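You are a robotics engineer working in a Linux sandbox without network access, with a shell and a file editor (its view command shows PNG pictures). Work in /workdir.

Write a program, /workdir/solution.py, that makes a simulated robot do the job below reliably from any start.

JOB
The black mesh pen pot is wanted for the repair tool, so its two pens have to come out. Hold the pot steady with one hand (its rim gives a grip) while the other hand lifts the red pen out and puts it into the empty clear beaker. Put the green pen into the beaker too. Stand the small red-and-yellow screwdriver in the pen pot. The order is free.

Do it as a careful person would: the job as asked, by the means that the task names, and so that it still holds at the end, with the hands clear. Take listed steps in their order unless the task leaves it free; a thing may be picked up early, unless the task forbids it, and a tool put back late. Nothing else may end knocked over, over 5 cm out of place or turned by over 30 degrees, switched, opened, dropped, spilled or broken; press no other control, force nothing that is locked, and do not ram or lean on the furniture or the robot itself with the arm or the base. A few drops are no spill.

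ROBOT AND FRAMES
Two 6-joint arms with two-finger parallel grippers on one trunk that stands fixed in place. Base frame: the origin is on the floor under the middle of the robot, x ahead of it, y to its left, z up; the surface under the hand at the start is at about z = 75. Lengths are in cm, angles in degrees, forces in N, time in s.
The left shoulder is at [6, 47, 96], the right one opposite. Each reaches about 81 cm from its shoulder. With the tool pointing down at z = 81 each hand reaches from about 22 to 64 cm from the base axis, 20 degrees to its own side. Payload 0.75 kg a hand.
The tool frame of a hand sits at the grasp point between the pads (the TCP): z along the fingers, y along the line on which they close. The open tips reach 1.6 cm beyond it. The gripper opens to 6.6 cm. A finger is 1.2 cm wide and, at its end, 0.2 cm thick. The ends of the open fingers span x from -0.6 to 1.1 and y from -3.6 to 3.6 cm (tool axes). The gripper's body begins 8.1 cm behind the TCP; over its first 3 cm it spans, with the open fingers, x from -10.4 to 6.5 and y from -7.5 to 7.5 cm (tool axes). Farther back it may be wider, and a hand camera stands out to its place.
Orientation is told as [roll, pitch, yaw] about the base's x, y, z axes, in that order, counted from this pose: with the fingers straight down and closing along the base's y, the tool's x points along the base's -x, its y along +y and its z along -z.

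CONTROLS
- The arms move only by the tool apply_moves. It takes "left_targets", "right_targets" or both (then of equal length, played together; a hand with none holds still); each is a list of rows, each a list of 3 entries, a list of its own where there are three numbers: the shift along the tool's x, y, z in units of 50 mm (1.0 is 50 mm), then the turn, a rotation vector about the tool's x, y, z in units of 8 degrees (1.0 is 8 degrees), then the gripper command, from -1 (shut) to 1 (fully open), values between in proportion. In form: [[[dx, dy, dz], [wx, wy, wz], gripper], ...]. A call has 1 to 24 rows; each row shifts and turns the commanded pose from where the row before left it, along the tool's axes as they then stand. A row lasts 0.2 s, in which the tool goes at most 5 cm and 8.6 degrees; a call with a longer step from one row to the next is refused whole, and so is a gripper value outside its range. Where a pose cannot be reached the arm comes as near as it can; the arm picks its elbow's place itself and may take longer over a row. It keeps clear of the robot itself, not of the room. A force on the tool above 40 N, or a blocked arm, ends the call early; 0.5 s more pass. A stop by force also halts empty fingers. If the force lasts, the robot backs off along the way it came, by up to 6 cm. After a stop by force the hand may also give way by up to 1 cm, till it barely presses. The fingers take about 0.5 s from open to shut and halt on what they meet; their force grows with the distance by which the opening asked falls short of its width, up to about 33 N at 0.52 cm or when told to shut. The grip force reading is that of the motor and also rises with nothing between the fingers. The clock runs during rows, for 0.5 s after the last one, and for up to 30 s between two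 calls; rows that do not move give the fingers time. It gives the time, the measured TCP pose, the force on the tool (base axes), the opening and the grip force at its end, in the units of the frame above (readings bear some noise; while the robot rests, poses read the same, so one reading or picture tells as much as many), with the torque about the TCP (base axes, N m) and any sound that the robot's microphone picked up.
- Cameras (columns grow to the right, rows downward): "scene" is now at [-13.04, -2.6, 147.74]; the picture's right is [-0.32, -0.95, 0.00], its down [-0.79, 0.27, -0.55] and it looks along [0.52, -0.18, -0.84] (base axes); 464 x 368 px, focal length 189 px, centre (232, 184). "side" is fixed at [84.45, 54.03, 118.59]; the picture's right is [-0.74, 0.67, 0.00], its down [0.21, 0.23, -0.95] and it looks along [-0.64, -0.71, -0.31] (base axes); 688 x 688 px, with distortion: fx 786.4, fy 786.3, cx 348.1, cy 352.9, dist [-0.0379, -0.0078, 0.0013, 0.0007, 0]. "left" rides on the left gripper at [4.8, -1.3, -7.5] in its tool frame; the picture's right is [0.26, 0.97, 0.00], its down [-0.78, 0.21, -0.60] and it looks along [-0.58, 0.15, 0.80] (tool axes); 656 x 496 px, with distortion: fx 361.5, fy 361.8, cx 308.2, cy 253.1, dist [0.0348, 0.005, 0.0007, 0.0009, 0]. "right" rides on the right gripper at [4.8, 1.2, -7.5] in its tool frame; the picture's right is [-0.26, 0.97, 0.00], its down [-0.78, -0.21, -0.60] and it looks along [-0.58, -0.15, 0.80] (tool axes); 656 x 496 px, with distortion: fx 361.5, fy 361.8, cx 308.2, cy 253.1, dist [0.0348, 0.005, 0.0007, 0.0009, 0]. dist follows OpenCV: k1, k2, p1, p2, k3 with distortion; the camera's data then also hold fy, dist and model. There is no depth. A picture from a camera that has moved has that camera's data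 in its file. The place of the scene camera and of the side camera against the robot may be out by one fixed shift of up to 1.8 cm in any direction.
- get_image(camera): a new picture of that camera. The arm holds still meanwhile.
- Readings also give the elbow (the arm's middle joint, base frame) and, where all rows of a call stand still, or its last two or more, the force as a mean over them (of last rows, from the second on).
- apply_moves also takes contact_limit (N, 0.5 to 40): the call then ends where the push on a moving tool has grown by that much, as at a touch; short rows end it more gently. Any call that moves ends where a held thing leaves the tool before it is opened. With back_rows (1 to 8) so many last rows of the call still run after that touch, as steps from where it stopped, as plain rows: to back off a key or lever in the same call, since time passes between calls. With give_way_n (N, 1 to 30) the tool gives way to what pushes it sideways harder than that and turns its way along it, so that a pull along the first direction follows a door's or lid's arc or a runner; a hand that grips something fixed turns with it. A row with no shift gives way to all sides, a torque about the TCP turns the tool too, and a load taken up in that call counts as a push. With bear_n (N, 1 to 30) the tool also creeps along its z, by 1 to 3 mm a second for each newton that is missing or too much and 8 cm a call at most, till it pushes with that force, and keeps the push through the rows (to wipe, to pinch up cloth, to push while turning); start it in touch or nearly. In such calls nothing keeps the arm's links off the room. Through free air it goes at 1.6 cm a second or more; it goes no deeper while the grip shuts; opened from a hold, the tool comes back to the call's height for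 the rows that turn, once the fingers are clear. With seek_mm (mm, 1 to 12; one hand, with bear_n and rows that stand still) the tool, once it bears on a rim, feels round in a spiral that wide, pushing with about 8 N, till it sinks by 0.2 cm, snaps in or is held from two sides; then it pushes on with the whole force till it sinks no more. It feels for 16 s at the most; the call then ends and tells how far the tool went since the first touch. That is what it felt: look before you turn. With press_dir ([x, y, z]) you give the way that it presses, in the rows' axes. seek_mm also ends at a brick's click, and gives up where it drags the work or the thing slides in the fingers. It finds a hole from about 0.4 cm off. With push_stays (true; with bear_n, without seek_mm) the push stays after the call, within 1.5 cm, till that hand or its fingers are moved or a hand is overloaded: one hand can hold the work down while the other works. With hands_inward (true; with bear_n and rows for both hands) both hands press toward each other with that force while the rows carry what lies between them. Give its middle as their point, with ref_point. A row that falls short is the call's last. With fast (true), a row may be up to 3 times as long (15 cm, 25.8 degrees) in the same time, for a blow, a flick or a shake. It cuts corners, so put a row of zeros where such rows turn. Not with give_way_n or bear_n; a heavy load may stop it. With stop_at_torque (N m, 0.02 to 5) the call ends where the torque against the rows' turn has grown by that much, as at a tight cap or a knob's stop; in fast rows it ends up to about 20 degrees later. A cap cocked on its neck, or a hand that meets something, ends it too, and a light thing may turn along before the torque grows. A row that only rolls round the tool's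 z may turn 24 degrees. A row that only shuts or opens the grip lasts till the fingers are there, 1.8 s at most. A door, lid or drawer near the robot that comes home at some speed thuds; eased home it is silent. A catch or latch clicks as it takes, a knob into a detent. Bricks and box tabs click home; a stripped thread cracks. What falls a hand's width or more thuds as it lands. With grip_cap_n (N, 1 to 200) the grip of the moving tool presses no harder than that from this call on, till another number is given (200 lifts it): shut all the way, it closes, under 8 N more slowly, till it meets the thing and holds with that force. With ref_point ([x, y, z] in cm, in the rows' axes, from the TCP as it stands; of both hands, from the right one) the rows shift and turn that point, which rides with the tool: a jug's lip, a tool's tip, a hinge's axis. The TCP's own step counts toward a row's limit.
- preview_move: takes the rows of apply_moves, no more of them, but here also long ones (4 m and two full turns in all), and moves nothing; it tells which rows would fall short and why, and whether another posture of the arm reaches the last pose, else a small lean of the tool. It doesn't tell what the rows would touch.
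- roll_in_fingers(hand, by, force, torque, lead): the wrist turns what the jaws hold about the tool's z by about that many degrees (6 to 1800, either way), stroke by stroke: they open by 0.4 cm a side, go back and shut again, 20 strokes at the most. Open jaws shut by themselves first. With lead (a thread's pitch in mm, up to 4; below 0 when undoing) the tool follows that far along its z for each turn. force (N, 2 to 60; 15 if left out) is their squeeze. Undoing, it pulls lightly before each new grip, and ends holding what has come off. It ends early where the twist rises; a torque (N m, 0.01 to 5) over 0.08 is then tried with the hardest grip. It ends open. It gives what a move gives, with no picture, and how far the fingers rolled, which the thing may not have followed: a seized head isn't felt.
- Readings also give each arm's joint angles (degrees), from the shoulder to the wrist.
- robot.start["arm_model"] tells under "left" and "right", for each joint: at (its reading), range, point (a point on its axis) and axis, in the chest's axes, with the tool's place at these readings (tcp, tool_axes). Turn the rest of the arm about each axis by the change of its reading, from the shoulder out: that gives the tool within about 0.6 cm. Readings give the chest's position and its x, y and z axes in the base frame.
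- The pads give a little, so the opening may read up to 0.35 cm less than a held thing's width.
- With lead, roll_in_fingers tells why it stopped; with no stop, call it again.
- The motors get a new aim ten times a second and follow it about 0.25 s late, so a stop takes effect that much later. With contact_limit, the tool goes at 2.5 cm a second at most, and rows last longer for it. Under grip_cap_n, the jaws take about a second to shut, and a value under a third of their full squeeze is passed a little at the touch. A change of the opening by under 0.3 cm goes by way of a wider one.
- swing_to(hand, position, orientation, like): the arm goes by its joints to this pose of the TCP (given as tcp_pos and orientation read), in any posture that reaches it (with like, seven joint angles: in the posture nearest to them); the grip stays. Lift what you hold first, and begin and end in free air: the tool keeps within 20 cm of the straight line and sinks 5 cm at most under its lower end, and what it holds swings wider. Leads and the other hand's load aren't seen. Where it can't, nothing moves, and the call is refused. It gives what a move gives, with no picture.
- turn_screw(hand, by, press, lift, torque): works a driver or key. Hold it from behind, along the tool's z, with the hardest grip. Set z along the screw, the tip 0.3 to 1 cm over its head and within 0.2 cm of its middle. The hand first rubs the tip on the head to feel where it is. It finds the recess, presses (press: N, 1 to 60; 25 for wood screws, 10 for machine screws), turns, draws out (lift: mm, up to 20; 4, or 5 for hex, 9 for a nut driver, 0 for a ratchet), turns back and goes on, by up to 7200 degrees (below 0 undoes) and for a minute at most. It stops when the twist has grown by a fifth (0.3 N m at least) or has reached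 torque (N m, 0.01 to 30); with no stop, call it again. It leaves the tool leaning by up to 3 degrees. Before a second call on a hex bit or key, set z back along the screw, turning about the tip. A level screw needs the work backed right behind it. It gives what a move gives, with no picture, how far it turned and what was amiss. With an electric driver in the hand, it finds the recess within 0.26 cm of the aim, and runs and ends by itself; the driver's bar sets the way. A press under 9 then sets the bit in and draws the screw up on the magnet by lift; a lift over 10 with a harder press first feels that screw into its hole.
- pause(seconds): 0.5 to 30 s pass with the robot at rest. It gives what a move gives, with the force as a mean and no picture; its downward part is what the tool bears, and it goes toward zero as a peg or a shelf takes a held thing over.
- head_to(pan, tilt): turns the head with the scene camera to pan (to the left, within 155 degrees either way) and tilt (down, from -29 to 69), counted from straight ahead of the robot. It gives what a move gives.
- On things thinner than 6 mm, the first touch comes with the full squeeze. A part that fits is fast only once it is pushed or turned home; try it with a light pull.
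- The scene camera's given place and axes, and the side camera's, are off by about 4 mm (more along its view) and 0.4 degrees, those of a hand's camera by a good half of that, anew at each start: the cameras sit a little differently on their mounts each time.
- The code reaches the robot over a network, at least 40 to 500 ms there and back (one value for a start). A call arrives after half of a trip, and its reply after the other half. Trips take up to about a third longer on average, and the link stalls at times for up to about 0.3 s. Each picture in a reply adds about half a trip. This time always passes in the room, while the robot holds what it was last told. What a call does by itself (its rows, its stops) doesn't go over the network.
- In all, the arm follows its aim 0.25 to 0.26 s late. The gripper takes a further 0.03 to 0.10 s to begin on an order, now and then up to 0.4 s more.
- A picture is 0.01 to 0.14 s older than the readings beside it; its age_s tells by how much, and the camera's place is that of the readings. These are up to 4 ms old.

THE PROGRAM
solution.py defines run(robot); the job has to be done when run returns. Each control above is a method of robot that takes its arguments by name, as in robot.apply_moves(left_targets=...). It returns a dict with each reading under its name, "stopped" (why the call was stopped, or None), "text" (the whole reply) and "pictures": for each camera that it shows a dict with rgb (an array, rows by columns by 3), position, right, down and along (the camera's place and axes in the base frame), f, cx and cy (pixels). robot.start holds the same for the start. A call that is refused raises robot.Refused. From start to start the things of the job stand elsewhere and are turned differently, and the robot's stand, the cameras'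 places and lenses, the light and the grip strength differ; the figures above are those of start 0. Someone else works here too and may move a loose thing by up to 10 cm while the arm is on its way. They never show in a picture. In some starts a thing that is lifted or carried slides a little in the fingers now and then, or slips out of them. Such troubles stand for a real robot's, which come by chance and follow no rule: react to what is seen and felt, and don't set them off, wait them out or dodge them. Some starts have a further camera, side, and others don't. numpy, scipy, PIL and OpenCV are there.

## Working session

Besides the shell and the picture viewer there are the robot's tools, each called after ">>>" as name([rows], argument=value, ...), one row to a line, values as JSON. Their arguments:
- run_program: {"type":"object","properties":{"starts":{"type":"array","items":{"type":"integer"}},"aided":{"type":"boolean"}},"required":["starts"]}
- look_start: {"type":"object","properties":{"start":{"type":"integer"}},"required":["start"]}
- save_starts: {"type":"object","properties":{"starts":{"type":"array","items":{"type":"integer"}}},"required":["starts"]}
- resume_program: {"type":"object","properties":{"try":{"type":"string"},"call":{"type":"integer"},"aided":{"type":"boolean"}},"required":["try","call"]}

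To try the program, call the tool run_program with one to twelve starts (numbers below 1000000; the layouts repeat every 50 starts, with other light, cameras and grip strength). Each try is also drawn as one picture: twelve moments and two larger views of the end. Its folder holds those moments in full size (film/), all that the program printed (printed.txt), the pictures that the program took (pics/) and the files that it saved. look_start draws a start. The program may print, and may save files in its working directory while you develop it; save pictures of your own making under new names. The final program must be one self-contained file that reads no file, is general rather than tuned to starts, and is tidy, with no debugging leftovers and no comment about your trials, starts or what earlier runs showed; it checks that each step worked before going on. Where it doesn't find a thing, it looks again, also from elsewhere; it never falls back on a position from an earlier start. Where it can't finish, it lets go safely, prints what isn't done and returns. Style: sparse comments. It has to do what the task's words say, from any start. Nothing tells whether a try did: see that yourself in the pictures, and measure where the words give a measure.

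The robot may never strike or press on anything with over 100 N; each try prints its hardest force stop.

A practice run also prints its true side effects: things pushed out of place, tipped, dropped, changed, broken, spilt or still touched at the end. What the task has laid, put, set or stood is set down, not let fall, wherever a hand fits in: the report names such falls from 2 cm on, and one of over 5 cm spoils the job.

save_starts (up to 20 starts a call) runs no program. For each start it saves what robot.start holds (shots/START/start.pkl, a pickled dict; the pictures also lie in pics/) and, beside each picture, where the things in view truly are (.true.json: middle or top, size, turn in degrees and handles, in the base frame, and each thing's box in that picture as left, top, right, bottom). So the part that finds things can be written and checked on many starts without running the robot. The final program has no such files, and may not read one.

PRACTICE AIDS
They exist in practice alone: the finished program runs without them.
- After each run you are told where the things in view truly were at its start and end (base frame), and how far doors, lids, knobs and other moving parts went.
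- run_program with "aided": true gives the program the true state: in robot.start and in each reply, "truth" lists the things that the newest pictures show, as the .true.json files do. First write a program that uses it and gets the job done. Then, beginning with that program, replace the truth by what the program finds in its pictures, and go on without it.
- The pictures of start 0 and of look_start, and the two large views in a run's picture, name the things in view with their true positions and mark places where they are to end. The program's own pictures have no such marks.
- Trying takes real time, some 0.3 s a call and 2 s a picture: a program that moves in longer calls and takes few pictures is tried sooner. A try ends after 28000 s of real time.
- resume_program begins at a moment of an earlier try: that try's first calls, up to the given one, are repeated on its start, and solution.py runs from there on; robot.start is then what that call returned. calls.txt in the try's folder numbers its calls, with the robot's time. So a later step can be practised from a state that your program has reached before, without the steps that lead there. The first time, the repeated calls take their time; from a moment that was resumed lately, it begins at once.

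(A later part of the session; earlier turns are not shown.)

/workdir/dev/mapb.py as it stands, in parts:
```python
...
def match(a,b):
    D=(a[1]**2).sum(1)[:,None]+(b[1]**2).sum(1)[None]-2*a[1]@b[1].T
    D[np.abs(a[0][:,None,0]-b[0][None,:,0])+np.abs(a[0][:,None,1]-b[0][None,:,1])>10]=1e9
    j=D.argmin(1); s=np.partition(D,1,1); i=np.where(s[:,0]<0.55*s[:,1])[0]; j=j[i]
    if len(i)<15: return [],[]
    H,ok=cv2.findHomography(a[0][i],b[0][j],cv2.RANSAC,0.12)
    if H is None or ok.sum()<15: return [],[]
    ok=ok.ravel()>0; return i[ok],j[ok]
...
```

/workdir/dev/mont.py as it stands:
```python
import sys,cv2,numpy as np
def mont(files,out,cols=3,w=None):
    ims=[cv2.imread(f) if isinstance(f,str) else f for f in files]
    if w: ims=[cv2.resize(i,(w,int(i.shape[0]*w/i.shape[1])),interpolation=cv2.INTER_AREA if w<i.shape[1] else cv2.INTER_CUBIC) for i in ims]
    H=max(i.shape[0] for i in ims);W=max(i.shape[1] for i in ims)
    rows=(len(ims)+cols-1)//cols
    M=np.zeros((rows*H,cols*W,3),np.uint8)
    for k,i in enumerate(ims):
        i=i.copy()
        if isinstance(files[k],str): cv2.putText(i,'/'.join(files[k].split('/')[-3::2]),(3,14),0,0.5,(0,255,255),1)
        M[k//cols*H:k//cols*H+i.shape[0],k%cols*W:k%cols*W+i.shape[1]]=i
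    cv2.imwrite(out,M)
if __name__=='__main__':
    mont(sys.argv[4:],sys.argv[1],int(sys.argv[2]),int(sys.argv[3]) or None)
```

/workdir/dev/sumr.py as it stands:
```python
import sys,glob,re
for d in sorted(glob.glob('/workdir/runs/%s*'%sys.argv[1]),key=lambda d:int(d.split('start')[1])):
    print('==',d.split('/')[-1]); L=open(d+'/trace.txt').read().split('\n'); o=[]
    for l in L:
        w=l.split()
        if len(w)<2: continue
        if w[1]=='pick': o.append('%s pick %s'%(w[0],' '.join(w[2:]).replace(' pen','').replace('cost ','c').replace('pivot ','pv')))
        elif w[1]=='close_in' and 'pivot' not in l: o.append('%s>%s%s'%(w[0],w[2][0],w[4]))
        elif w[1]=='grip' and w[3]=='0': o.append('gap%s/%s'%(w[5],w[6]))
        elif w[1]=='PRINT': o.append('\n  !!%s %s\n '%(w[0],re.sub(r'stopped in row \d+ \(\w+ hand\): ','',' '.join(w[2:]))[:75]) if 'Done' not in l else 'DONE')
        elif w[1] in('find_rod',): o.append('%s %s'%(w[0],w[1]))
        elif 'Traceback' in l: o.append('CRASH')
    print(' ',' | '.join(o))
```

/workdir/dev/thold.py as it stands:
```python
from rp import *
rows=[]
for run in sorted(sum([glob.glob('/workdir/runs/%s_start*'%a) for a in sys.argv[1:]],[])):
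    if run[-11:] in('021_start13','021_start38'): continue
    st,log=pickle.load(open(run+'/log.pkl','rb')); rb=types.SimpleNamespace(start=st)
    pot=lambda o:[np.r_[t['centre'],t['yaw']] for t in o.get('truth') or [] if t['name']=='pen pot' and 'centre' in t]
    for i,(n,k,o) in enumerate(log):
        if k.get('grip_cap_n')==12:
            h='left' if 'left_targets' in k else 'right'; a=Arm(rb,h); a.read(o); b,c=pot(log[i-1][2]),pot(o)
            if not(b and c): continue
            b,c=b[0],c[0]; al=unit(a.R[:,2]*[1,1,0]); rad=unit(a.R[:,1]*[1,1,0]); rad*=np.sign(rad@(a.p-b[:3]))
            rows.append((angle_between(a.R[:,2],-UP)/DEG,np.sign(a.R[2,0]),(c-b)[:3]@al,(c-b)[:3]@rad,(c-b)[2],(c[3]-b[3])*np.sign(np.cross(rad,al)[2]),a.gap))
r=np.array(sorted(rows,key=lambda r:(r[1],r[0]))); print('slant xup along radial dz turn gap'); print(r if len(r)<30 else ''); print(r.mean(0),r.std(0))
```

>>> run_program(starts=[122,73,78,84,8,9,14,15], aided=true)

```text
start 122: the program ran to its end; ended at 337 s after 143 calls; force stops 0; side effects: none; picture: runs/025_start122/film.png
truly, at the start (base frame, cm): pen pot middle [35.3, -3.3, 79.9], turned -65.0 degrees; pen middle [34.8, -4.3, 81.4], turned -64.0 degrees; beaker top [35.1, 24.6, 75.4], turned -8.0 degrees; pen middle [36.5, -3.5, 81.4], turned -68.0 degrees; red screwdriver middle [58.1, -12.2, 75.7], turned -151.0 degrees; pen pot top [35.3, -3.3, 75.4], turned -65.0 degrees; lab beaker middle [34.9, 24.6, 79.7], turned -8.0 degrees; thumb stick middle [47.6, -2.0, 78.2], turned to -0.0 degrees (shut 0.0, open 20.0); thumb stick middle [53.7, 1.1, 78.3], turned to -0.0 degrees (shut 0.0, open 20.0); ribbon cable middle [50.4, -4.3, 77.7], turned to 0.1 degrees (shut 0.0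, open 50.0); opened gamepad middle [51.6, -1.7, 76.6], turned -90.0 degrees; worn battery pack middle [46.8, -4.4, 75.3], turned -34.0 degrees; ribbon loop middle [52.1, -5.3, 78.1], turned to -0.0 degrees (shut 0.0, open 50.0); flex tail middle [57.3, -2.4, 78.4], turned to -0.0 degrees (shut 0.0, open 50.0); key board middle [55.6, -4.1, 77.2], turned -90.0 degrees; flex contact pad middle [54.6, -7.7, 78.3], turned to 1.5 degrees (shut 0.0, open 50.0)
truly, at the end (base frame, cm): pen pot middle [35.4, -3.1, 79.9], turned -64.0 degrees; pen middle [35.5, 23.8, 81.5], turned -53.0 degrees; beaker top [35.1, 24.6, 75.4], turned -8.0 degrees; pen middle [35.1, 22.8, 82.1], turned -55.0 degrees; red screwdriver middle [35.2, -3.6, 79.8], turned 60.0 degrees; pen pot top [35.4, -3.1, 75.4], turned -64.0 degrees; lab beaker middle [34.9, 24.6, 79.7], turned -8.0 degrees; iron's power key middle [47.8, 41.6, 77.2], slid to -0.0 (shut 0.0, open 0.2); cordless soldering iron middle [47.8, 41.7, 76.2], turned -90.0 degrees; soldering tray middle [51.5, 41.0, 75.7], turned -90.0 degrees; tweezer leg middle [47.8, -21.1, 75.5], turned to -0.0 degrees (shut 0.0, open 4.0); pair of tweezers middle [48.2, -19.9, 75.5], turned -134.0 degrees; green circuit board middle [54.2, 36.0, 75.6], turned -90.0 degrees; inner frame middle [54.3, -19.3, 75.7], turned -123.0 degrees; red circuit board middle [46.5, -57.0, 75.3], turned -90.0 degrees; swivel cap middle [36.9, -0.8, 84.8], turned to 1.4 degrees (shut 0.0, open 360.0)
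truly, parts that move: thumb stick turns from 0 (shut) to 20 (open) degrees: -0 at the start, -0 to -0 on the way, -0 at the end; thumb stick turns from 0 (shut) to 20 (open) degrees: -0 at the start, -0 to -0 on the way, -0 at the end; ribbon cable turns from 0 (shut) to 50 (open) degrees: 0.1 at the start, 0.1 to 0.1 on the way, 0.1 at the end; ribbon loop turns from 0 (shut) to 50 (open) degrees: -0 at the start, -0 to -0 on the way, -0 at the end; flex tail turns from 0 (shut) to 50 (open) degrees: -0 at the start, -0 to -0 on the way, -0 at the end; flex contact pad turns from 0 (shut) to 50 (open) degrees: 1.5 at the start, 1.5 to 1.5 on the way, 1.5 at the end; tweezer leg turns from 0 (shut) to 4 (open) degrees: -0 at the start, -0 to -0 on the way, -0 at the end; iron's power key slides from 0 (shut) to 2 (open) mm: -0 at the start, -0 to -0 on the way, -0 at the end
143 Done: both pens are in the beaker and the screwdriver stands in the pen pot.

start 73: the program ran to its end; ended at 378 s after 179 calls; force stops 0; side effects: none; picture: runs/025_start73/film.png
truly, at the start (base frame, cm): pen pot middle [27.3, -13.5, 79.9], turned -12.0 degrees; pen middle [27.8, -14.5, 81.4], turned -12.0 degrees; beaker top [31.9, 23.5, 75.4], turned 28.0 degrees; pen middle [28.2, -12.7, 81.4], turned -15.0 degrees; red screwdriver middle [58.1, -12.2, 75.7], turned -151.0 degrees; pen pot top [27.3, -13.5, 75.4], turned -12.0 degrees; pair of tweezers middle [48.2, -19.9, 75.5], turned -134.0 degrees; tweezer leg middle [47.8, -21.1, 75.5], turned to -0.0 degrees (shut 0.0, open 4.0); lab beaker middle [31.7, 23.4, 79.7], turned 28.0 degrees; swivel cap middle [52.9, -15.1, 75.8], turned to -0.0 degrees (shut 0.0, open 360.0); inner frame middle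 [54.3, -19.3, 75.7], turned -123.0 degrees; thumb stick middle [47.6, -2.0, 78.2], turned to -0.0 degrees (shut 0.0, open 20.0); ribbon cable middle [50.4, -4.3, 77.7], turned to 0.1 degrees (shut 0.0, open 50.0); ribbon loop middle [52.1, -5.3, 78.1], turned to -0.0 degrees (shut 0.0, open 50.0); flex contact pad middle [54.6, -7.6, 78.3], turned to 1.5 degrees (shut 0.0, open 50.0); worn battery pack middle [46.8, -4.4, 75.3], turned -34.0 degrees
truly, at the end (base frame, cm): pen pot middle [27.0, -13.2, 79.9], turned -13.0 degrees; pen middle [30.1, 23.9, 81.8], turned -135.0 degrees; beaker top [31.9, 23.5, 75.4], turned 28.0 degrees; pen middle [31.2, 23.0, 81.5], turned -153.0 degrees; red screwdriver middle [27.2, -12.7, 80.2], turned 100.0 degrees; pen pot top [27.0, -13.2, 75.4], turned -13.0 degrees; lab beaker middle [31.7, 23.4, 79.7], turned 28.0 degrees; swivel cap middle [26.8, -9.9, 85.4], turned to -0.3 degrees (shut 0.0, open 360.0); cordless soldering iron middle [47.8, 41.7, 76.2], turned -90.0 degrees; tweezer leg middle [47.8, -21.1, 75.5], turned to -0.0 degrees (shut 0.0, open 4.0); pair of tweezers middle [48.2, -19.9, 75.5], turned -134.0 degrees; soldering tray middle [51.5, 41.0, 75.7], turned -90.0 degrees; green circuit board middle [54.2, 36.0, 75.6], turned -90.0 degrees; inner frame middle [54.3, -19.3, 75.7], turned -123.0 degrees; red circuit board middle [46.5, -57.0, 75.3], turned -90.0 degrees
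truly, parts that move: tweezer leg turns from 0 (shut) to 4 (open) degrees: -0 at the start, -0 to -0 on the way, -0 at the end; swivel cap turns from 0 (shut) to 360 (open) degrees: -0 at the start, -0.9 to -0 on the way, -0.3 at the end; thumb stick turns from 0 (shut) to 20 (open) degrees: -0 at the start, -0 to -0 on the way, -0 at the end; ribbon cable turns from 0 (shut) to 50 (open) degrees: 0.1 at the start, 0.1 to 0.1 on the way, 0.1 at the end; ribbon loop turns from 0 (shut) to 50 (open) degrees: -0 at the start, -0 to -0 on the way, -0 at the end; flex contact pad turns from 0 (shut) to 50 (open) degrees: 1.5 at the start, 1.5 to 1.5 on the way, 1.5 at the end; thumb stick turns from 0 (shut) to 20 (open) degrees: -0 at the start, -0 to -0 on the way, -0 at the end; thumb stick turns from 0 (shut) to 20 (open) degrees: -0 at the start, -0 to -0 on the way, -0 at the end
179 Done: both pens are in the beaker and the screwdriver stands in the pen pot.

start 78: the program ran to its end; ended at 425 s after 191 calls; force stops 0; side effects: none; picture: runs/025_start78/film.png
truly, at the start (base frame, cm): pen pot middle [36.5, -15.5, 79.9], turned -112.0 degrees; pen middle [35.4, -15.9, 81.4], turned -112.0 degrees; beaker top [26.4, 18.4, 75.4], turned 174.0 degrees; pen middle [37.2, -16.5, 81.4], turned -116.0 degrees; red screwdriver middle [58.1, -12.2, 75.7], turned -151.0 degrees; pen pot top [36.5, -15.5, 75.4], turned -112.0 degrees; thumb stick middle [47.6, -2.0, 78.2], turned to -0.0 degrees (shut 0.0, open 20.0); lab beaker middle [26.6, 18.4, 79.7], turned 174.0 degrees; ribbon cable middle [50.4, -4.3, 77.7], turned to 0.1 degrees (shut 0.0, open 50.0); thumb stick middle [53.7, 1.1, 78.3], turned to -0.0 degrees (shut 0.0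, open 20.0); worn battery pack middle [46.8, -4.4, 75.3], turned -34.0 degrees; ribbon loop middle [52.1, -5.3, 78.1], turned to -0.0 degrees (shut 0.0, open 50.0); opened gamepad middle [51.6, -1.6, 76.6], turned -90.0 degrees; pair of tweezers middle [48.2, -19.9, 75.5], turned -134.0 degrees; tweezer leg middle [47.8, -21.1, 75.5], turned to -0.0 degrees (shut 0.0, open 4.0); flex contact pad middle [54.6, -7.6, 78.3], turned to 1.5 degrees (shut 0.0, open 50.0)
truly, at the end (base frame, cm): pen pot middle [36.8, -15.5, 79.9], turned -111.0 degrees; pen middle [24.3, 19.0, 82.3], turned -162.0 degrees; beaker top [26.4, 18.4, 75.4], turned 174.0 degrees; pen middle [26.9, 16.7, 82.0], turned -96.0 degrees; red screwdriver middle [37.3, -15.8, 79.8], turned 156.0 degrees; pen pot top [36.8, -15.5, 75.4], turned -111.0 degrees; swivel cap middle [34.3, -14.4, 84.7], turned to 2.1 degrees (shut 0.0, open 360.0); iron's power key middle [47.8, 41.6, 77.2], slid to -0.0 (shut 0.0, open 0.2); cordless soldering iron middle [47.8, 41.7, 76.2], turned -90.0 degrees; lab beaker middle [26.6, 18.4, 79.7], turned 174.0 degrees; tweezer leg middle [47.8, -21.1, 75.5], turned to -0.0 degrees (shut 0.0, open 4.0); pair of tweezers middle [48.2, -19.9, 75.5], turned -134.0 degrees; soldering tray middle [51.5, 41.0, 75.7], turned -90.0 degrees; green circuit board middle [54.2, 36.0, 75.6], turned -90.0 degrees; inner frame middle [54.3, -19.3, 75.7], turned -123.0 degrees; red circuit board middle [46.5, -57.0, 75.3], turned -90.0 degrees
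truly, parts that move: thumb stick turns from 0 (shut) to 20 (open) degrees: -0 at the start, -0 to -0 on the way, -0 at the end; ribbon cable turns from 0 (shut) to 50 (open) degrees: 0.1 at the start, 0.1 to 0.1 on the way, 0.1 at the end; thumb stick turns from 0 (shut) to 20 (open) degrees: -0 at the start, -0 to -0 on the way, -0 at the end; ribbon loop turns from 0 (shut) to 50 (open) degrees: -0 at the start, -0 to -0 on the way, -0 at the end; tweezer leg turns from 0 (shut) to 4 (open) degrees: -0 at the start, -0 to -0 on the way, -0 at the end; flex contact pad turns from 0 (shut) to 50 (open) degrees: 1.5 at the start, 1.5 to 1.5 on the way, 1.5 at the end; flex tail turns from 0 (shut) to 50 (open) degrees: -0 at the start, -0 to -0 on the way, -0 at the end; iron's power key slides from 0 (shut) to 2 (open) mm: -0 at the start, -0 to -0 on the way, -0 at the end
191 Done: both pens are in the beaker and the screwdriver stands in the pen pot.

start 84: the program ran to its end; ended at 776 s after 387 calls; force stops 0; side effects: none; picture: runs/025_start84/film.png
truly, at the start (base frame, cm): pen pot middle [27.6, -3.0, 79.9], turned 6.0 degrees; pen middle [28.4, -3.8, 81.4], turned 6.0 degrees; beaker top [25.8, 7.6, 75.4], turned -157.0 degrees; pen middle [28.2, -2.0, 81.4], turned 3.0 degrees; red screwdriver middle [53.1, -7.2, 75.7], turned -151.0 degrees; pen pot top [27.6, -3.0, 75.4], turned 6.0 degrees; lab beaker middle [26.0, 7.7, 79.7], turned -157.0 degrees; thumb stick middle [42.6, 3.0, 78.2], turned to -0.0 degrees (shut 0.0, open 20.0); thumb stick middle [48.7, 6.1, 78.3], turned to -0.0 degrees (shut 0.0, open 20.0); ribbon cable middle [45.4, 0.7, 77.7], turned to 0.1 degrees (shut 0.0, open 50.0); opened gamepad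 middle [46.6, 3.3, 76.6], turned -90.0 degrees; ribbon loop middle [47.1, -0.3, 78.1], turned to -0.0 degrees (shut 0.0, open 50.0); worn battery pack middle [41.8, 0.6, 75.3], turned -34.0 degrees; flex tail middle [52.3, 2.6, 78.4], turned to -0.0 degrees (shut 0.0, open 50.0); flex contact pad middle [49.6, -2.7, 78.3], turned to 1.5 degrees (shut 0.0, open 50.0); key board middle [50.6, 0.9, 77.2], turned -90.0 degrees
truly, at the end (base frame, cm): pen pot middle [27.8, -2.9, 79.9], turned 0.0 degrees; pen middle [26.0, 2.8, 81.3], turned 36.0 degrees; beaker top [25.8, 7.6, 75.4], turned -157.0 degrees; pen middle [27.1, 7.5, 81.5], turned -51.0 degrees; red screwdriver middle [28.1, -3.5, 79.9], turned 135.0 degrees; pen pot top [27.8, -2.9, 75.4], turned 0.0 degrees; iron's power key middle [42.8, 46.6, 77.2], slid to -0.0 (shut 0.0, open 0.2); cordless soldering iron middle [42.8, 46.7, 76.2], turned -90.0 degrees; green circuit board middle [49.2, 41.0, 75.6], turned -90.0 degrees; soldering tray middle [46.5, 46.0, 75.7], turned -90.0 degrees; red circuit board middle [41.5, -52.0, 75.3], turned -90.0 degrees; tweezer leg middle [42.8, -16.1, 75.5], turned to -0.0 degrees (shut 0.0, open 4.0); pair of tweezers middle [43.2, -14.9, 75.5], turned -134.0 degrees; test key middle [58.7, -42.4, 76.8], slid to -0.0 (shut 0.0, open 0.2); inner frame middle [49.3, -14.3, 75.7], turned -123.0 degrees; battery tester middle [61.2, -40.0, 75.9], turned -90.0 degrees
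truly, parts that move: thumb stick turns from 0 (shut) to 20 (open) degrees: -0 at the start, -0 to -0 on the way, -0 at the end; thumb stick turns from 0 (shut) to 20 (open) degrees: -0 at the start, -0 to -0 on the way, -0 at the end; ribbon cable turns from 0 (shut) to 50 (open) degrees: 0.1 at the start, 0.1 to 0.1 on the way, 0.1 at the end; ribbon loop turns from 0 (shut) to 50 (open) degrees: -0 at the start, -0 to -0 on the way, -0 at the end; flex tail turns from 0 (shut) to 50 (open) degrees: -0 at the start, -0 to -0 on the way, -0 at the end; flex contact pad turns from 0 (shut) to 50 (open) degrees: 1.5 at the start, 1.5 to 1.5 on the way, 1.5 at the end; tweezer leg turns from 0 (shut) to 4 (open) degrees: -0 at the start, -0 to -0 on the way, -0 at the end; iron's power key slides from 0 (shut) to 2 (open) mm: -0 at the start, -0 to -0 on the way, -0 at the end
48 Setback: the fingers missed the green pen.
96 Setback: the fingers missed the red pen.
118 Setback: the red pen has turned in the fingers.
199 Setback: the red pen has turned.
202 Setback: the red pen has turned.
205 Setback: the red pen is not where it was.
252 Setback: the red pen was not found.
306 Setback: the red pen was not found.
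349 Setback: the red pen was not found.
387 Not done: the red pen is not in the beaker.

start 8: the program ran to its end; ended at 331 s after 149 calls; force stops 0; side effects: none; picture: runs/025_start8/film.png
truly, at the start (base frame, cm): pen pot middle [24.5, -5.3, 79.9], turned -62.0 degrees; pen middle [24.1, -6.4, 81.4], turned -61.0 degrees; beaker top [37.9, 13.0, 75.4], turned 30.0 degrees; pen middle [25.7, -5.4, 81.4], turned -65.0 degrees; red screwdriver middle [58.1, -7.2, 75.7], turned -151.0 degrees; pen pot top [24.5, -5.3, 75.4], turned -62.0 degrees; lab beaker middle [37.7, 12.9, 79.7], turned 30.0 degrees; pair of tweezers middle [48.2, -14.9, 75.5], turned -134.0 degrees; thumb stick middle [47.6, 3.0, 78.2], turned to -0.0 degrees (shut 0.0, open 20.0); tweezer leg middle [47.8, -16.1, 75.5], turned to -0.0 degrees (shut 0.0, open 4.0); ribbon cable middle [50.4, 0.7, 77.7], turned to 0.1 degrees (shut 0.0, open 50.0); worn battery pack middle [46.8, 0.6, 75.3], turned -34.0 degrees; swivel cap middle [52.9, -10.1, 75.8], turned to -0.0 degrees (shut 0.0, open 360.0); ribbon loop middle [52.1, -0.3, 78.1], turned to -0.0 degrees (shut 0.0, open 50.0); thumb stick middle [53.7, 6.1, 78.3], turned to -0.0 degrees (shut 0.0, open 20.0); inner frame middle [54.3, -14.3, 75.7], turned -123.0 degrees
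truly, at the end (base frame, cm): pen pot middle [25.3, -5.9, 79.9], turned -51.0 degrees; pen middle [36.7, 12.8, 81.4], turned -135.0 degrees; beaker top [37.9, 13.0, 75.4], turned 30.0 degrees; pen middle [37.6, 12.2, 81.6], turned -138.0 degrees; red screwdriver middle [24.5, -5.8, 80.3], turned 171.0 degrees; pen pot top [25.3, -5.9, 75.4], turned -51.0 degrees; cordless soldering iron middle [47.8, 46.7, 76.2], turned -90.0 degrees; lab beaker middle [37.8, 12.9, 79.7], turned 30.0 degrees; green circuit board middle [54.2, 41.0, 75.6], turned -90.0 degrees; soldering tray middle [51.5, 46.0, 75.7], turned -90.0 degrees; red circuit board middle [46.5, -52.0, 75.3], turned -90.0 degrees; tweezer leg middle [47.8, -16.1, 75.5], turned to -0.0 degrees (shut 0.0, open 4.0); pair of tweezers middle [48.2, -14.9, 75.5], turned -134.0 degrees; swivel cap middle [21.9, -5.4, 85.6], turned to -2.6 degrees (shut 0.0, open 360.0); test key middle [63.7, -42.4, 76.8], slid to -0.0 (shut 0.0, open 0.2)
truly, parts that move: thumb stick turns from 0 (shut) to 20 (open) degrees: -0 at the start, -0 to -0 on the way, -0 at the end; tweezer leg turns from 0 (shut) to 4 (open) degrees: -0 at the start, -0 to -0 on the way, -0 at the end; ribbon cable turns from 0 (shut) to 50 (open) degrees: 0.1 at the start, 0.1 to 0.1 on the way, 0.1 at the end; swivel cap turns from 0 (shut) to 360 (open) degrees: -0 at the start, -2.6 to -0 on the way, -2.6 at the end; ribbon loop turns from 0 (shut) to 50 (open) degrees: -0 at the start, -0 to -0 on the way, -0 at the end; thumb stick turns from 0 (shut) to 20 (open) degrees: -0 at the start, -0 to -0 on the way, -0 at the end; flex contact pad turns from 0 (shut) to 50 (open) degrees: 1.5 at the start, 1.5 to 1.6 on the way, 1.6 at the end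; iron's power key slides from 0 (shut) to 2 (open) mm: -0 at the start, -0 to -0 on the way, -0 at the end
149 Done: both pens are in the beaker and the screwdriver stands in the pen pot.

start 9: the program ran to its end; ended at 333 s after 155 calls; force stops 0; side effects: none; picture: runs/025_start9/film.png
truly, at the start (base frame, cm): pen pot middle [29.5, -0.6, 79.9], turned 154.0 degrees; pen middle [29.2, 0.5, 81.4], turned 154.0 degrees; beaker top [31.5, 14.1, 75.4], turned 92.0 degrees; pen middle [28.4, -1.2, 81.4], turned 150.0 degrees; red screwdriver middle [53.1, -12.2, 75.7], turned -151.0 degrees; pen pot top [29.5, -0.6, 75.4], turned 154.0 degrees; thumb stick middle [42.6, -2.0, 78.2], turned to -0.0 degrees (shut 0.0, open 20.0); lab beaker middle [31.5, 13.9, 79.7], turned 92.0 degrees; ribbon cable middle [45.4, -4.3, 77.7], turned to 0.1 degrees (shut 0.0, open 50.0); ribbon loop middle [47.1, -5.3, 78.1], turned to -0.0 degrees (shut 0.0, open 50.0); pair of tweezers middle [43.2, -19.9, 75.5], turned -134.0 degrees; tweezer leg middle [42.8, -21.1, 75.5], turned to -0.0 degrees (shut 0.0, open 4.0); flex contact pad middle [49.6, -7.6, 78.3], turned to 1.5 degrees (shut 0.0, open 50.0); worn battery pack middle [41.8, -4.4, 75.3], turned -34.0 degrees; swivel cap middle [47.9, -15.1, 75.8], turned to -0.0 degrees (shut 0.0, open 360.0); inner frame middle [49.3, -19.3, 75.7], turned -123.0 degrees
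truly, at the end (base frame, cm): pen pot middle [29.7, 0.1, 79.9], turned 152.0 degrees; pen middle [30.5, 14.2, 81.5], turned 136.0 degrees; beaker top [31.5, 14.1, 75.4], turned 92.0 degrees; pen middle [32.9, 15.2, 82.1], turned 48.0 degrees; red screwdriver middle [30.3, -0.4, 79.9], turned 116.0 degrees; pen pot top [29.7, 0.1, 75.4], turned 152.0 degrees; iron's power key middle [42.8, 41.6, 77.2], slid to -0.0 (shut 0.0, open 0.2); cordless soldering iron middle [42.8, 41.7, 76.2], turned -90.0 degrees; soldering tray middle [46.5, 41.0, 75.7], turned -90.0 degrees; green circuit board middle [49.2, 36.0, 75.6], turned -90.0 degrees; tweezer leg middle [42.8, -21.1, 75.5], turned to -0.0 degrees (shut 0.0, open 4.0); pair of tweezers middle [43.2, -19.9, 75.5], turned -134.0 degrees; lab beaker middle [31.5, 13.9, 79.7], turned 92.0 degrees; inner frame middle [49.3, -19.4, 75.7], turned -123.0 degrees; test key middle [58.7, -47.4, 76.8], slid to -0.0 (shut 0.0, open 0.2); blue circuit board middle [58.5, 39.0, 75.3], turned -90.0 degrees
truly, parts that move: thumb stick turns from 0 (shut) to 20 (open) degrees: -0 at the start, -0 to -0 on the way, -0 at the end; ribbon cable turns from 0 (shut) to 50 (open) degrees: 0.1 at the start, 0.1 to 0.1 on the way, 0.1 at the end; ribbon loop turns from 0 (shut) to 50 (open) degrees: -0 at the start, -0 to -0 on the way, -0 at the end; tweezer leg turns from 0 (shut) to 4 (open) degrees: -0 at the start, -0 to -0 on the way, -0 at the end; flex contact pad turns from 0 (shut) to 50 (open) degrees: 1.5 at the start, 1.5 to 1.7 on the way, 1.7 at the end; swivel cap turns from 0 (shut) to 360 (open) degrees: -0 at the start, -1.4 to 0.1 on the way, -1.4 at the end; thumb stick turns from 0 (shut) to 20 (open) degrees: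 -0 at the start, -0 to -0 on the way, -0 at the end; thumb stick turns from 0 (shut) to 20 (open) degrees: -0 at the start, -0 to -0 on the way, -0 at the end
39 Setback: something is in the way of the left hand.
155 Done: both pens are in the beaker and the screwdriver stands in the pen pot.

start 14: the program ran to its end; ended at 361 s after 179 calls; force stops 0; side effects: none; picture: runs/025_start14/film.png
truly, at the start (base frame, cm): pen pot middle [27.4, -17.4, 79.9], turned -29.0 degrees; pen middle [27.6, -18.5, 81.4], turned -29.0 degrees; beaker top [29.7, 10.1, 75.4], turned -119.0 degrees; pen middle [28.5, -16.9, 81.4], turned -32.0 degrees; red screwdriver middle [58.1, -17.2, 75.7], turned -151.0 degrees; pen pot top [27.4, -17.4, 75.4], turned -29.0 degrees; lab beaker middle [29.8, 10.3, 79.7], turned -119.0 degrees; thumb stick middle [47.6, -7.0, 78.2], turned to -0.0 degrees (shut 0.0, open 20.0); thumb stick middle [53.7, -3.9, 78.3], turned to -0.0 degrees (shut 0.0, open 20.0); ribbon cable middle [50.4, -9.3, 77.7], turned to 0.1 degrees (shut 0.0, open 50.0); opened gamepad middle [51.6, -6.6, 76.6], turned -90.0 degrees; worn battery pack middle [46.8, -9.4, 75.3], turned -34.0 degrees; ribbon loop middle [52.1, -10.3, 78.1], turned to -0.0 degrees (shut 0.0, open 50.0); flex tail middle [57.3, -7.4, 78.4], turned to -0.0 degrees (shut 0.0, open 50.0); key board middle [55.6, -9.1, 77.2], turned -90.0 degrees; flex contact pad middle [54.6, -12.6, 78.3], turned to 1.5 degrees (shut 0.0, open 50.0)
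truly, at the end (base frame, cm): pen pot middle [27.7, -17.9, 79.9], turned -37.0 degrees; pen middle [29.8, 8.1, 82.1], turned -93.0 degrees; beaker top [29.7, 10.1, 75.4], turned -119.0 degrees; pen middle [30.8, 9.0, 81.9], turned -79.0 degrees; red screwdriver middle [27.3, -18.1, 80.1], turned -175.0 degrees; pen pot top [27.7, -17.9, 75.4], turned -37.0 degrees; swivel cap middle [24.6, -18.4, 85.4], turned to -2.5 degrees (shut 0.0, open 360.0); iron's power key middle [47.8, 36.6, 77.2], slid to -0.0 (shut 0.0, open 0.2); cordless soldering iron middle [47.8, 36.7, 76.2], turned -90.0 degrees; pair of tweezers middle [48.2, -24.9, 75.5], turned -134.0 degrees; tweezer leg middle [47.8, -26.1, 75.5], turned to -0.0 degrees (shut 0.0, open 4.0); soldering tray middle [51.5, 36.0, 75.7], turned -90.0 degrees; green circuit board middle [54.2, 31.0, 75.6], turned -90.0 degrees; inner frame middle [54.3, -24.3, 75.7], turned -123.0 degrees; kitchen scale tare button middle [47.4, 56.5, 76.9], slid to -0.0 (shut 0.0, open 0.2); lab beaker middle [29.8, 10.3, 79.7], turned -119.0 degrees
truly, parts that move: thumb stick turns from 0 (shut) to 20 (open) degrees: -0 at the start, -0 to -0 on the way, -0 at the end; thumb stick turns from 0 (shut) to 20 (open) degrees: -0 at the start, -0 to -0 on the way, -0 at the end; ribbon cable turns from 0 (shut) to 50 (open) degrees: 0.1 at the start, 0.1 to 0.1 on the way, 0.1 at the end; ribbon loop turns from 0 (shut) to 50 (open) degrees: -0 at the start, -0 to -0 on the way, -0 at the end; flex tail turns from 0 (shut) to 50 (open) degrees: -0 at the start, -0 to -0 on the way, -0 at the end; flex contact pad turns from 0 (shut) to 50 (open) degrees: 1.5 at the start, 1.5 to 1.5 on the way, 1.5 at the end; tweezer leg turns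 from 0 (shut) to 4 (open) degrees: -0 at the start, -0 to -0 on the way, -0 at the end; swivel cap turns from 0 (shut) to 360 (open) degrees: -0 at the start, -4.6 to 0.1 on the way, -2.5 at the end
123 Setback: the right arm stopped: stopped in row 13 (right hand): the held thing left the tool; the commanded po
125 Setback: the screwdriver is not in the fingers.
179 Done: both pens are in the beaker and the screwdriver stands in the pen pot.

start 15: the program ran to its end; ended at 292 s after 138 calls; force stops 0; side effects: none; picture: runs/025_start15/film.png
truly, at the start (base frame, cm): pen pot middle [25.2, 2.3, 79.9], turned -105.0 degrees; pen middle [24.2, 1.8, 81.4], turned -105.0 degrees; beaker top [38.5, 9.7, 75.4], turned 124.0 degrees; pen middle [26.0, 1.4, 81.4], turned -108.0 degrees; red screwdriver middle [58.1, -12.2, 75.7], turned -151.0 degrees; pen pot top [25.2, 2.3, 75.4], turned -105.0 degrees; lab beaker middle [38.6, 9.6, 79.7], turned 124.0 degrees; pair of tweezers middle [48.2, -19.9, 75.5], turned -134.0 degrees; tweezer leg middle [47.8, -21.1, 75.5], turned to -0.0 degrees (shut 0.0, open 4.0); swivel cap middle [52.9, -15.1, 75.8], turned to -0.0 degrees (shut 0.0, open 360.0); thumb stick middle [47.6, -2.0, 78.2], turned to -0.0 degrees (shut 0.0, open 20.0); ribbon cable middle [50.4, -4.3, 77.7], turned to 0.1 degrees (shut 0.0, open 50.0); ribbon loop middle [52.1, -5.3, 78.1], turned to -0.0 degrees (shut 0.0, open 50.0); inner frame middle [54.3, -19.3, 75.7], turned -123.0 degrees; flex contact pad middle [54.6, -7.6, 78.3], turned to 1.5 degrees (shut 0.0, open 50.0); worn battery pack middle [46.8, -4.4, 75.3], turned -34.0 degrees
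truly, at the end (base frame, cm): pen pot middle [25.2, 1.7, 79.9], turned -112.0 degrees; pen middle [39.6, 9.0, 81.4], turned -71.0 degrees; beaker top [38.5, 9.7, 75.4], turned 124.0 degrees; pen middle [38.5, 8.7, 81.4], turned -65.0 degrees; red screwdriver middle [24.8, 2.0, 80.2], turned 108.0 degrees; pen pot top [25.2, 1.7, 75.4], turned -112.0 degrees; iron's power key middle [47.8, 41.6, 77.2], slid to -0.0 (shut 0.0, open 0.2); cordless soldering iron middle [47.8, 41.7, 76.2], turned -90.0 degrees; soldering tray middle [51.5, 41.0, 75.7], turned -90.0 degrees; tweezer leg middle [47.8, -21.1, 75.5], turned to -0.0 degrees (shut 0.0, open 4.0); pair of tweezers middle [48.2, -19.9, 75.5], turned -134.0 degrees; green circuit board middle [54.2, 36.0, 75.6], turned -90.0 degrees; lab beaker middle [38.6, 9.6, 79.7], turned 124.0 degrees; inner frame middle [54.3, -19.3, 75.7], turned -123.0 degrees; swivel cap middle [23.9, 4.6, 85.4], turned to 0.9 degrees (shut 0.0, open 360.0); red circuit board middle [46.5, -57.0, 75.3], turned -90.0 degrees
truly, parts that move: tweezer leg turns from 0 (shut) to 4 (open) degrees: -0 at the start, -0 to -0 on the way, -0 at the end; swivel cap turns from 0 (shut) to 360 (open) degrees: -0 at the start, -0.1 to 0.9 on the way, 0.9 at the end; thumb stick turns from 0 (shut) to 20 (open) degrees: -0 at the start, -0 to -0 on the way, -0 at the end; ribbon cable turns from 0 (shut) to 50 (open) degrees: 0.1 at the start, 0.1 to 0.1 on the way, 0.1 at the end; ribbon loop turns from 0 (shut) to 50 (open) degrees: -0 at the start, -0 to -0 on the way, -0 at the end; flex contact pad turns from 0 (shut) to 50 (open) degrees: 1.5 at the start, 1.5 to 1.5 on the way, 1.5 at the end; thumb stick turns from 0 (shut) to 20 (open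) degrees: -0 at the start, -0 to -0 on the way, -0 at the end; thumb stick turns from 0 (shut) to 20 (open) degrees: -0 at the start, -0 to -0 on the way, -0 at the end
138 Done: both pens are in the beaker and the screwdriver stands in the pen pot.
```

```bash
cd /workdir; python dev/sumr.py 025; cd dev; python thold.py 025
```

```text
== 025_start8
  13 find_rod | 21>l4.2 | gap0.5/14.0 | 34 pick right red c4.7 s 12.1 pv20 | gap0.74/33.3 | 54>r0.6 | 73 pick right green c2.5 s 12.1 pv22 | gap0.74/32.7 | 90>r1.0 | 106 find_rod | 112 pick right screwdriver c4.2 s 9.6 pv66 | gap1.1/32.9 | 136>r0.9 | DONE
== 025_start9
  9 find_rod | 16>r3.9 | gap0.49/13.6 | 28 pick left red c5.7 s 12.1 pv9 | 
  !!39 Setback: something is in the way of the left hand.
  | 42 pick left red c3.2 s 11.9 pv13 | gap0.78/32.9 | 62>l0.5 | 78 pick left green c1.6 s 12.0 pv17 | gap0.75/33.1 | 96>l0.5 | 110 find_rod | 116 pick right screwdriver c3.5 s 9.4 pv65 | gap1.1/25.9 | 141>r0.7 | DONE
== 025_start14
  13 find_rod | 21>l4.5 | gap0.48/13.6 | 33 pick right red c7.5 s 12.1 pv24 | gap0.76/33.0 | 51>r0.5 | 70 pick right green c2.4 s 12.1 pv10 | gap0.8/32.5 | 89>r0.9 | 103 find_rod | 108 pick right screwdriver c4.1 s 9.3 pv-68 | gap1.08/32.8 | 
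  !!123 Setback: the right arm stopped: the held thing left the tool; the commanded
  | 
  !!125 Setback: the screwdriver is not in the fingers.
  | 125 find_rod | 143 pick right screwdriver c4.0 s 9.6 pv-67 | gap1.12/33.2 | 165>r0.8 | DONE
== 025_start15
  9 find_rod | 15>l3.8 | gap0.61/22.7 | 27 pick right red c6.3 s 12.1 pv23 | gap0.78/26.3 | 46>r0.6 | 62 pick right green c3.3 s 12.1 pv15 | gap0.78/26.0 | 84>r4.4 | 100 find_rod | 105 pick right screwdriver c4.1 s 9.6 pv-67 | gap1.13/26.2 | 125>r1.7 | DONE
== 025_start73
  19 find_rod | 27>r11.5 | gap0.77/14.6 | 41 pick left green c10.3 s 12.1 pv-73 | gap0.73/21.6 | 62>l0.9 | 88>r13.9 | gap0.59/13.0 | 101 pick left red c7.5 s 12.1 pv-61 | gap0.59/21.3 | 120>l3.0 | 137 find_rod | 142 pick right screwdriver c4.0 s 9.6 pv-66 | gap1.17/20.9 | 163>r1.7 | DONE
== 025_start78
  13 find_rod | 22>r12.2 | gap0.9/10.2 | 39 pick left red c13.8 s 12.1 pv-78 | gap0.78/33.1 | 66>l1.1 | 93>l3.6 | gap0.47/14.2 | 106 pick right green c2.1 s 12.1 pv15 | gap0.78/32.9 | 130>r1.1 | 145 find_rod | 150 pick right screwdriver c4.2 s 9.5 pv-67 | gap1.13/33.3 | 175>r1.9 | DONE
== 025_start84
  9 find_rod | 17>r7.4 | gap0.68/17.2 | 30 pick left green c7.0 s 11.9 pv30 | gap1.26/23.1 | 
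  !!48 Setback: the fingers missed the green pen.
  | 51 pick left green c8.6 s 12.2 pv-48 | gap0.71/23.4 | 68>l0.6 | 82 pick left red c6.9 s 12.1 pv-51 | gap0.0/18.2 | 
  !!96 Setback: the fingers missed the red pen.
  | 99 pick left red c6.7 s 12.0 pv-48 | gap0.78/23.2 | 117>l3.6 | 
  !!118 Setback: the red pen has turned in the fingers.
  | 123>l3.8 | 142 find_rod | 196 pick right red c4.1 s 9.3 pv68 | 
  !!199 Setback: the red pen has turned.
  | 199 pick right red c4.5 s 10.0 pv69 | 
  !!202 Setback: the red pen has turned.
  | 202 pick right red c4.8 s 10.3 pv71 | 
  !!205 Setback: the red pen is not where it was.
  | 205 find_rod | 
  !!252 Setback: the red pen was not found.
  | 252 find_rod | 
  !!306 Setback: the red pen was not found.
  | 306 find_rod | 
  !!349 Setback: the red pen was not found.
  | 349 find_rod | 353 pick right screwdriver c3.8 s 9.6 pv66 | gap1.16/22.6 | 373>r0.9 | 
  !!387 Not done: the red pen is not in the beaker.
 
== 025_start122
  9 find_rod | 16>r14.0 | gap0.74/19.9 | 29 pick left green c11.9 s 12.2 pv-89 | gap0.61/25.9 | 50>l1.3 | 63 pick left red c9.6 s 12.1 pv-77 | gap0.79/26.1 | 82>l1.2 | 98 find_rod | 103 pick right screwdriver c4.2 s 9.4 pv-68 | gap1.15/26.0 | 127>r1.4 | DONE
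slant xup along radial dz turn gap
[[ 47.03  -1.     0.2   -0.02   0.    -2.     0.47]
 [ 47.84  -1.     0.54  -0.14   0.    -7.     0.48]
 [ 50.46  -1.     0.4    0.2    0.    -4.     0.59]
 [ 59.14  -1.    -0.3    0.     0.     7.     0.68]
 [ 60.34  -1.    -0.07   0.28   0.     2.     0.74]
 [ 41.23   1.     0.82  -0.21   0.   -11.     0.5 ]
 [ 44.     1.    -0.37   0.41   0.     3.     0.9 ]
 [ 44.03   1.     0.46  -0.21   0.    -6.     0.61]
 [ 46.02   1.     0.19   0.37   0.    -3.     0.49]
 [ 51.53   1.    -0.25   0.34   0.     5.     0.77]]
[49.16  0.    0.16  0.1   0.   -1.6   0.62] [6.03 1.   0.38 0.23 0.   5.44 0.14]
```

```bash
cd /workdir; awk '$1>=109 && $1<=134' runs/025_start84/trace.txt | cut -c1-130; ls runs/025_start84/ovl | awk -F. '$1>=110 && $1<=140 || $1>=190 && $1<=206' | tr '\n' ' '
```

```text
109       glide left [31.53 -4.41 86.47] err [-0.03 -0.05  0.04] F [3.9, -3.4, 6.5] gap 1.56
110       glide left [31.1  -4.4  85.84] err [ 0.16  0.11 -0.05] F [4.5, -2.6, 4.9] gap 1.56
111       grip left 0 gap 0.78 23.2
112       glide left [32.2  -4.35 89.31] err [-0.19 -0.06 -0.22] F [0.6, -1.8, -8.4] gap 0.78
113       glide left [34.41 -4.49 97.54] err [-0.03  0.09  0.17] F [-16.5, 18.8, -3.9] gap 0.78
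113 stand left
114     held red pen cover 19 s 12.3 pv -50
116     beaker  q [0.76] [25.56  7.52 74.35] d [-0.17 -0.08 -0.29] tilt [-0.8  2.1 -0.4]
116     held red pen cover 36 s 14.2 pv -82
117 close_in left cost 3.6 
118     held red pen cover 18 s 14.1 pv -49
118 PRINT Setback: the red pen has turned in the fingers.
118 stand left
119     held red pen cover 18 s 14.1 pv -49
122     beaker  q [0.55] [25.7   7.68 74.38] d [ 0.13  0.16 -0.3 ] tilt [-0.9  0.8 -0.8]
122     held red pen cover 28 s 14.1 pv -84
123 close_in left cost 3.8 
124     held red pen cover -2 s 14.1 pv -84
124     beaker  q [0.44] [25.81  7.67 74.63] d [ 0.11 -0.01 -0.06] tilt [-0.6  1.1 -0.5]
125       glide left [ 26.54   6.13 100.63] err [ 0.02 -0.12  0.04] F [0.4, 1.6, -7.5] gap 0.78
126       glide left [25.25  6.76 92.1 ] err [0.06 0.01 0.18] F [1.9, -1.0, 4.5] gap 0.78
127       glide left [25.18  6.82 91.5 ] err [-0.08  0.03 -0.19] F [-2.0, 3.0, 5.3] gap 0.78
128       glide left [25.06  6.88 90.71] err [ 0.07 -0.11  0.05] F [1.4, -0.2, 5.2] gap 0.78
129       glide left [24.93  6.93 89.93] err [ 0.13 -0.13  0.09] F [3.7, -1.0, 5.2] gap 0.78
130       glide left [24.8   6.98 89.14] err [-0.05  0.05  0.02] F [-0.8, 1.0, 5.4] gap 0.78
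131       grip left 1.9 gap 1.9 0.1
132       glide left [26.19 10.57 92.35] err [-0.09 -0.23 -0.1 ] F [8.2, -7.7, -9.3] gap 1.9
132 release_pot
133       grip right 2.6 gap 2.62 0.1
134       glide right [23.82 -5.1  88.77] err [-0.12 -0.18 -0.13] F [7.5, 10.6, -8.9] gap 2.62
114.jpg 116.jpg 118.jpg 119.jpg 122.jpg 124.jpg 138.jpg 140.jpg 190.jpg 192.jpg 194.jpg 196.jpg 199.jpg 202.jpg 205.jpg 
```

```bash
cd /workdir; python dev/mont.py /tmp/m.jpg 3 520 runs/025_start84/ovl/{114,116,122,138,196,199}.jpg
```

```text
(no output)
```

View /tmp/m.jpg

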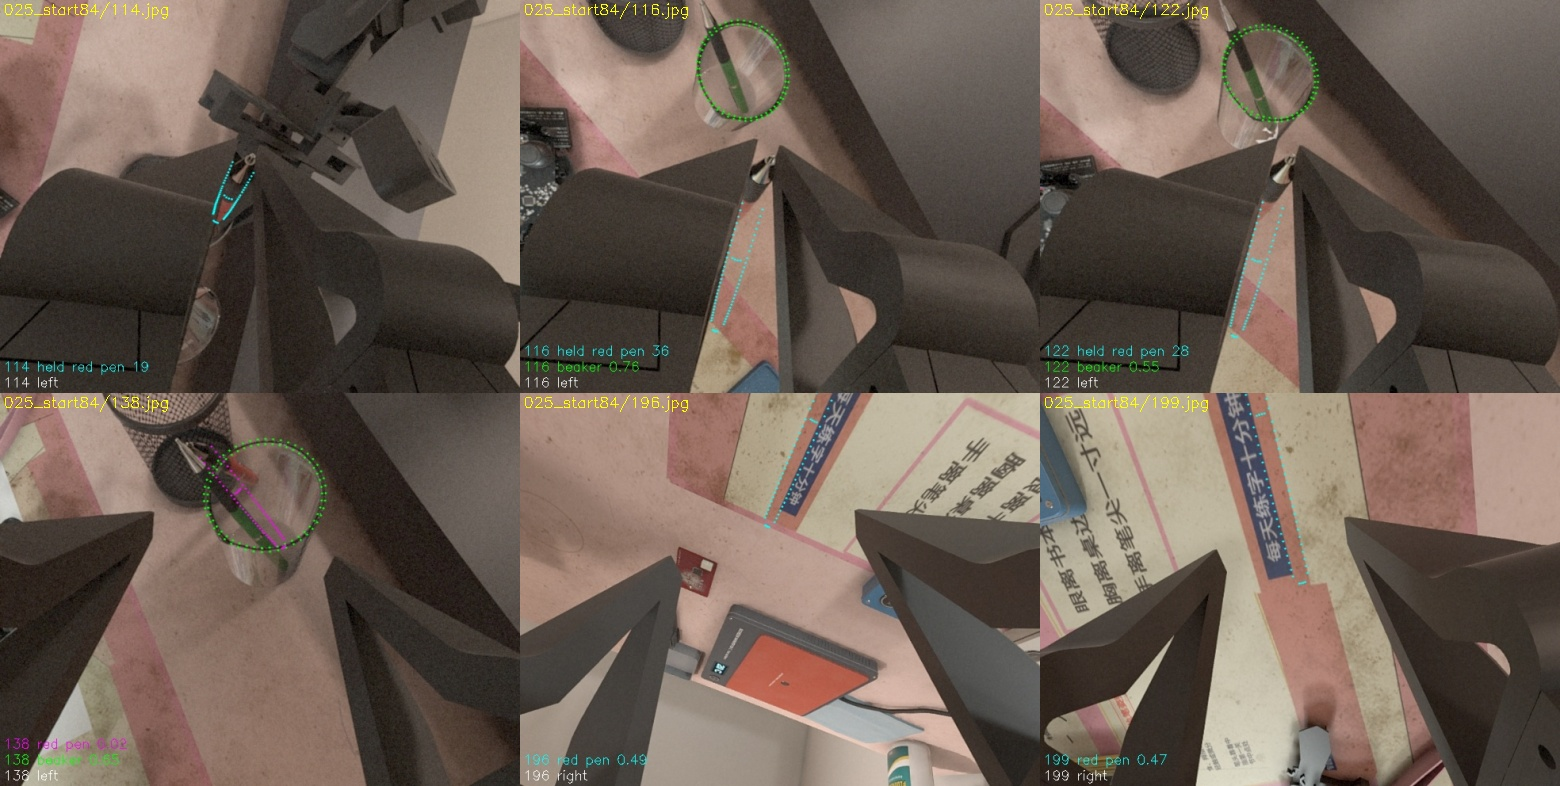

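```bash
cd /workdir/dev; cat theld.py; cat rp.py | head -40
```

```text
from rp import *
import os
def desc(r):
    s=(TIP-[0,0,.45]-r.foot)@r.axis; return 's%.1f pv%.0f y%.0f'%(s,np.arctan2(-r.axis[0],-r.axis[2])/DEG,np.arcsin(r.axis[1])/DEG)
ims=[]
for run in sys.argv[1:]:
    cur=None; lastn=-99
    for v in rviews(run,lambda r:r['arms'][r['arm']]['load']):
        l=v.arm.load
        if cur is None or cur.name!=l.name or v.n-lastn>12: cur=l; print('\n'+run,l.name,desc(l),end=': ')
        lastn=v.n; x,q=cur.fit_held(v,cur); r=mk(l.name); r.put(x,None)
        print('[%d %s q%.0f g%.2f]'%(v.n,desc(r),q,v.arm.gap),end=' ')
        if q>20: cur=r
        im=show(v); dots(im,r.outline(v,(v.p+r.at([0,1])@v.R.T).ravel(),np.zeros(3))[0],(255,255,0) if q>20 else (255,0,255)); f=f'/tmp/h/{run[:3]}_{run[9:]}_{v.n}.png'; os.makedirs('/tmp/h',exist_ok=True); cv2.imwrite(f,im[:340,190:430]); ims.append(f)
os.system('python mont.py /tmp/m.png 12 165 '+' '.join(ims[:72]))
from data import *
g=wrap.load(sorted(glob.glob('/workdir/src/*.py'))); globals().update(g)
def rviews(run,only=None):
    run=run if '/' in run else '/workdir/runs/'+run
    st,log=pickle.load(open(run+'/log.pkl','rb')); V=pickle.load(open(run+'/views.pkl','rb')); rb=types.SimpleNamespace(start=st)
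    pics=[o for n,k,o in log if n=='get_image']; files=[f for f in sorted(glob.glob(run+'/pics/*.png')) if '/000_' not in f]
    for rec,o,f in zip(V,pics,files):
        if only and not only(rec): continue
        A={h:Arm(rb,h) for h in('left','right')}
        for h in A:
            vars(A[h]).update(rec['arms'][h]); l=A[h].load
            if l: A[h].load=mk(l[0]); A[h].load.foot,A[h].load.axis=l[1:]
        h=rec['arm']; pic=dict(o['pictures'][h]); pic['rgb']=cv2.imread(f)[...,::-1].copy()
        v=View(pic,A[h],A['left' if h=='right' else 'right']); v.rec=rec; v.arm=A[h]; v.n=rec['n']; v.truth=o.get('truth'); v.run=run.split('/')[-1]
        yield v
def mk(n): return {'red pen':lambda:pen('red pen',RED),'green pen':lambda:pen('green pen',GREEN),'screwdriver':screwdriver,'pen pot':pen_pot,'beaker':beaker}[n]()
def vessel_of(v):
    f=[f for f in v.rec['fits'] if f[0] in('pen pot','beaker')][-1]; ve=mk(f[0]); ve.foot=f[1][:3]; return ve,f[1][3:]
names=lambda rec:[f[0] for f in rec['fits']]
```

```bash
cd /workdir; python - <<'E'
import glob,re,numpy as np
# qualities of lying fits (axis nearly level)
for d in sorted(glob.glob('/workdir/runs/02[2-5]*')):
    out=[]
    for l in open(d+'/trace.txt'):
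        m=re.match(r'(\d+) +(red pen|green pen|screwdriver) q ([-\d.]+) \[(.*)\] \[(.*)\]',l)
        if m and abs(float(m[5].split()[2]))<.25 and float(m[3])>.35: out.append('%s%s'%(m[2][0],m[3][1:]))
    print(d[-11:],' '.join(out))
E
```

```text
022_start13 s.78 s.87 s.92 s.89 s.91 s.93
/023_start0 s.83 s.8 s.96 s.96 s.95 s.97
/023_start1 g.99 g.99 g.0 g.0 g.0 g.42 g.49 g.83 g.86 g.85 g.83 g.85 g.71 g.72 g.71 s.89 s.91 s.94 s.97 s.97 s.95
023_start23 s.67 s.74 s.83 s.83 s.82 s.78
023_start33 s.61 s.77 s.79 s.79 s.8 s.77
023_start35 s.83 s.84 s.84 s.83 s.84 s.82
023_start36 s.86 s.89 s.91 s.97 s.95 s.95 s.95
023_start38 r.39 r.44 r.48 r.4 r.37 r.44 r.64 r.36 r.37 r.4 r.37 r.42 r.39 r.38 r.4 r.45 r.38 r.48 r.45 r.47 s.73 s.87 s.97 s.92 s.91 s.93 s.91
023_start39 s.74 s.82 s.83 s.84 s.83 s.8
024_start17 s.95 s.92 s.84 s.85 s.86 s.8 s.84 s.93 s.88 s.93 s.92 s.88 s.92
024_start20 s.76 s.85 s.78 s.84 s.79
024_start25 s.82 s.77 s.95 s.93 s.93 s.94
024_start32 s.72 s.83 s.93 s.93 s.9 s.96
024_start34 s.75 s.83 s.92 s.92 s.95
024_start37 s.74 s.81 s.92 s.9 s.89 s.94
024_start72 s.77 s.8 s.83 s.83 s.84 s.82
024_start88 s.69 s.87 s.92 s.91 s.88 s.9
25_start122 s.72 s.85 s.76 s.77 s.79 s.78 s.74
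025_start14 s.78 s.88 s.84 s.84 s.83 s.82 s.79 s.79 s.83 s.82 s.81 s.81
025_start15 s.71 s.78 s.76 s.79 s.8
025_start73 s.66 s.72 s.7 s.73 s.76 s.76
025_start78 s.75 s.83 s.84 s.81 s.83 s.78 s.79
/025_start8 s.74 s.77 s.93 s.93 s.92 s.96
025_start84 r.54 r.8 r.41 r.46 r.44 r.72 r.49 r.47 r.56 r.38 r.52 r.38 r.36 r.41 r.7 r.36 r.78 r.4 r.44 r.37 r.57 r.38 r.38 r.76 s.74 s.88 s.93 s.91 s.93
/025_start9 s.71 s.81 s.9 s.9 s.91 s.93 s.94
```

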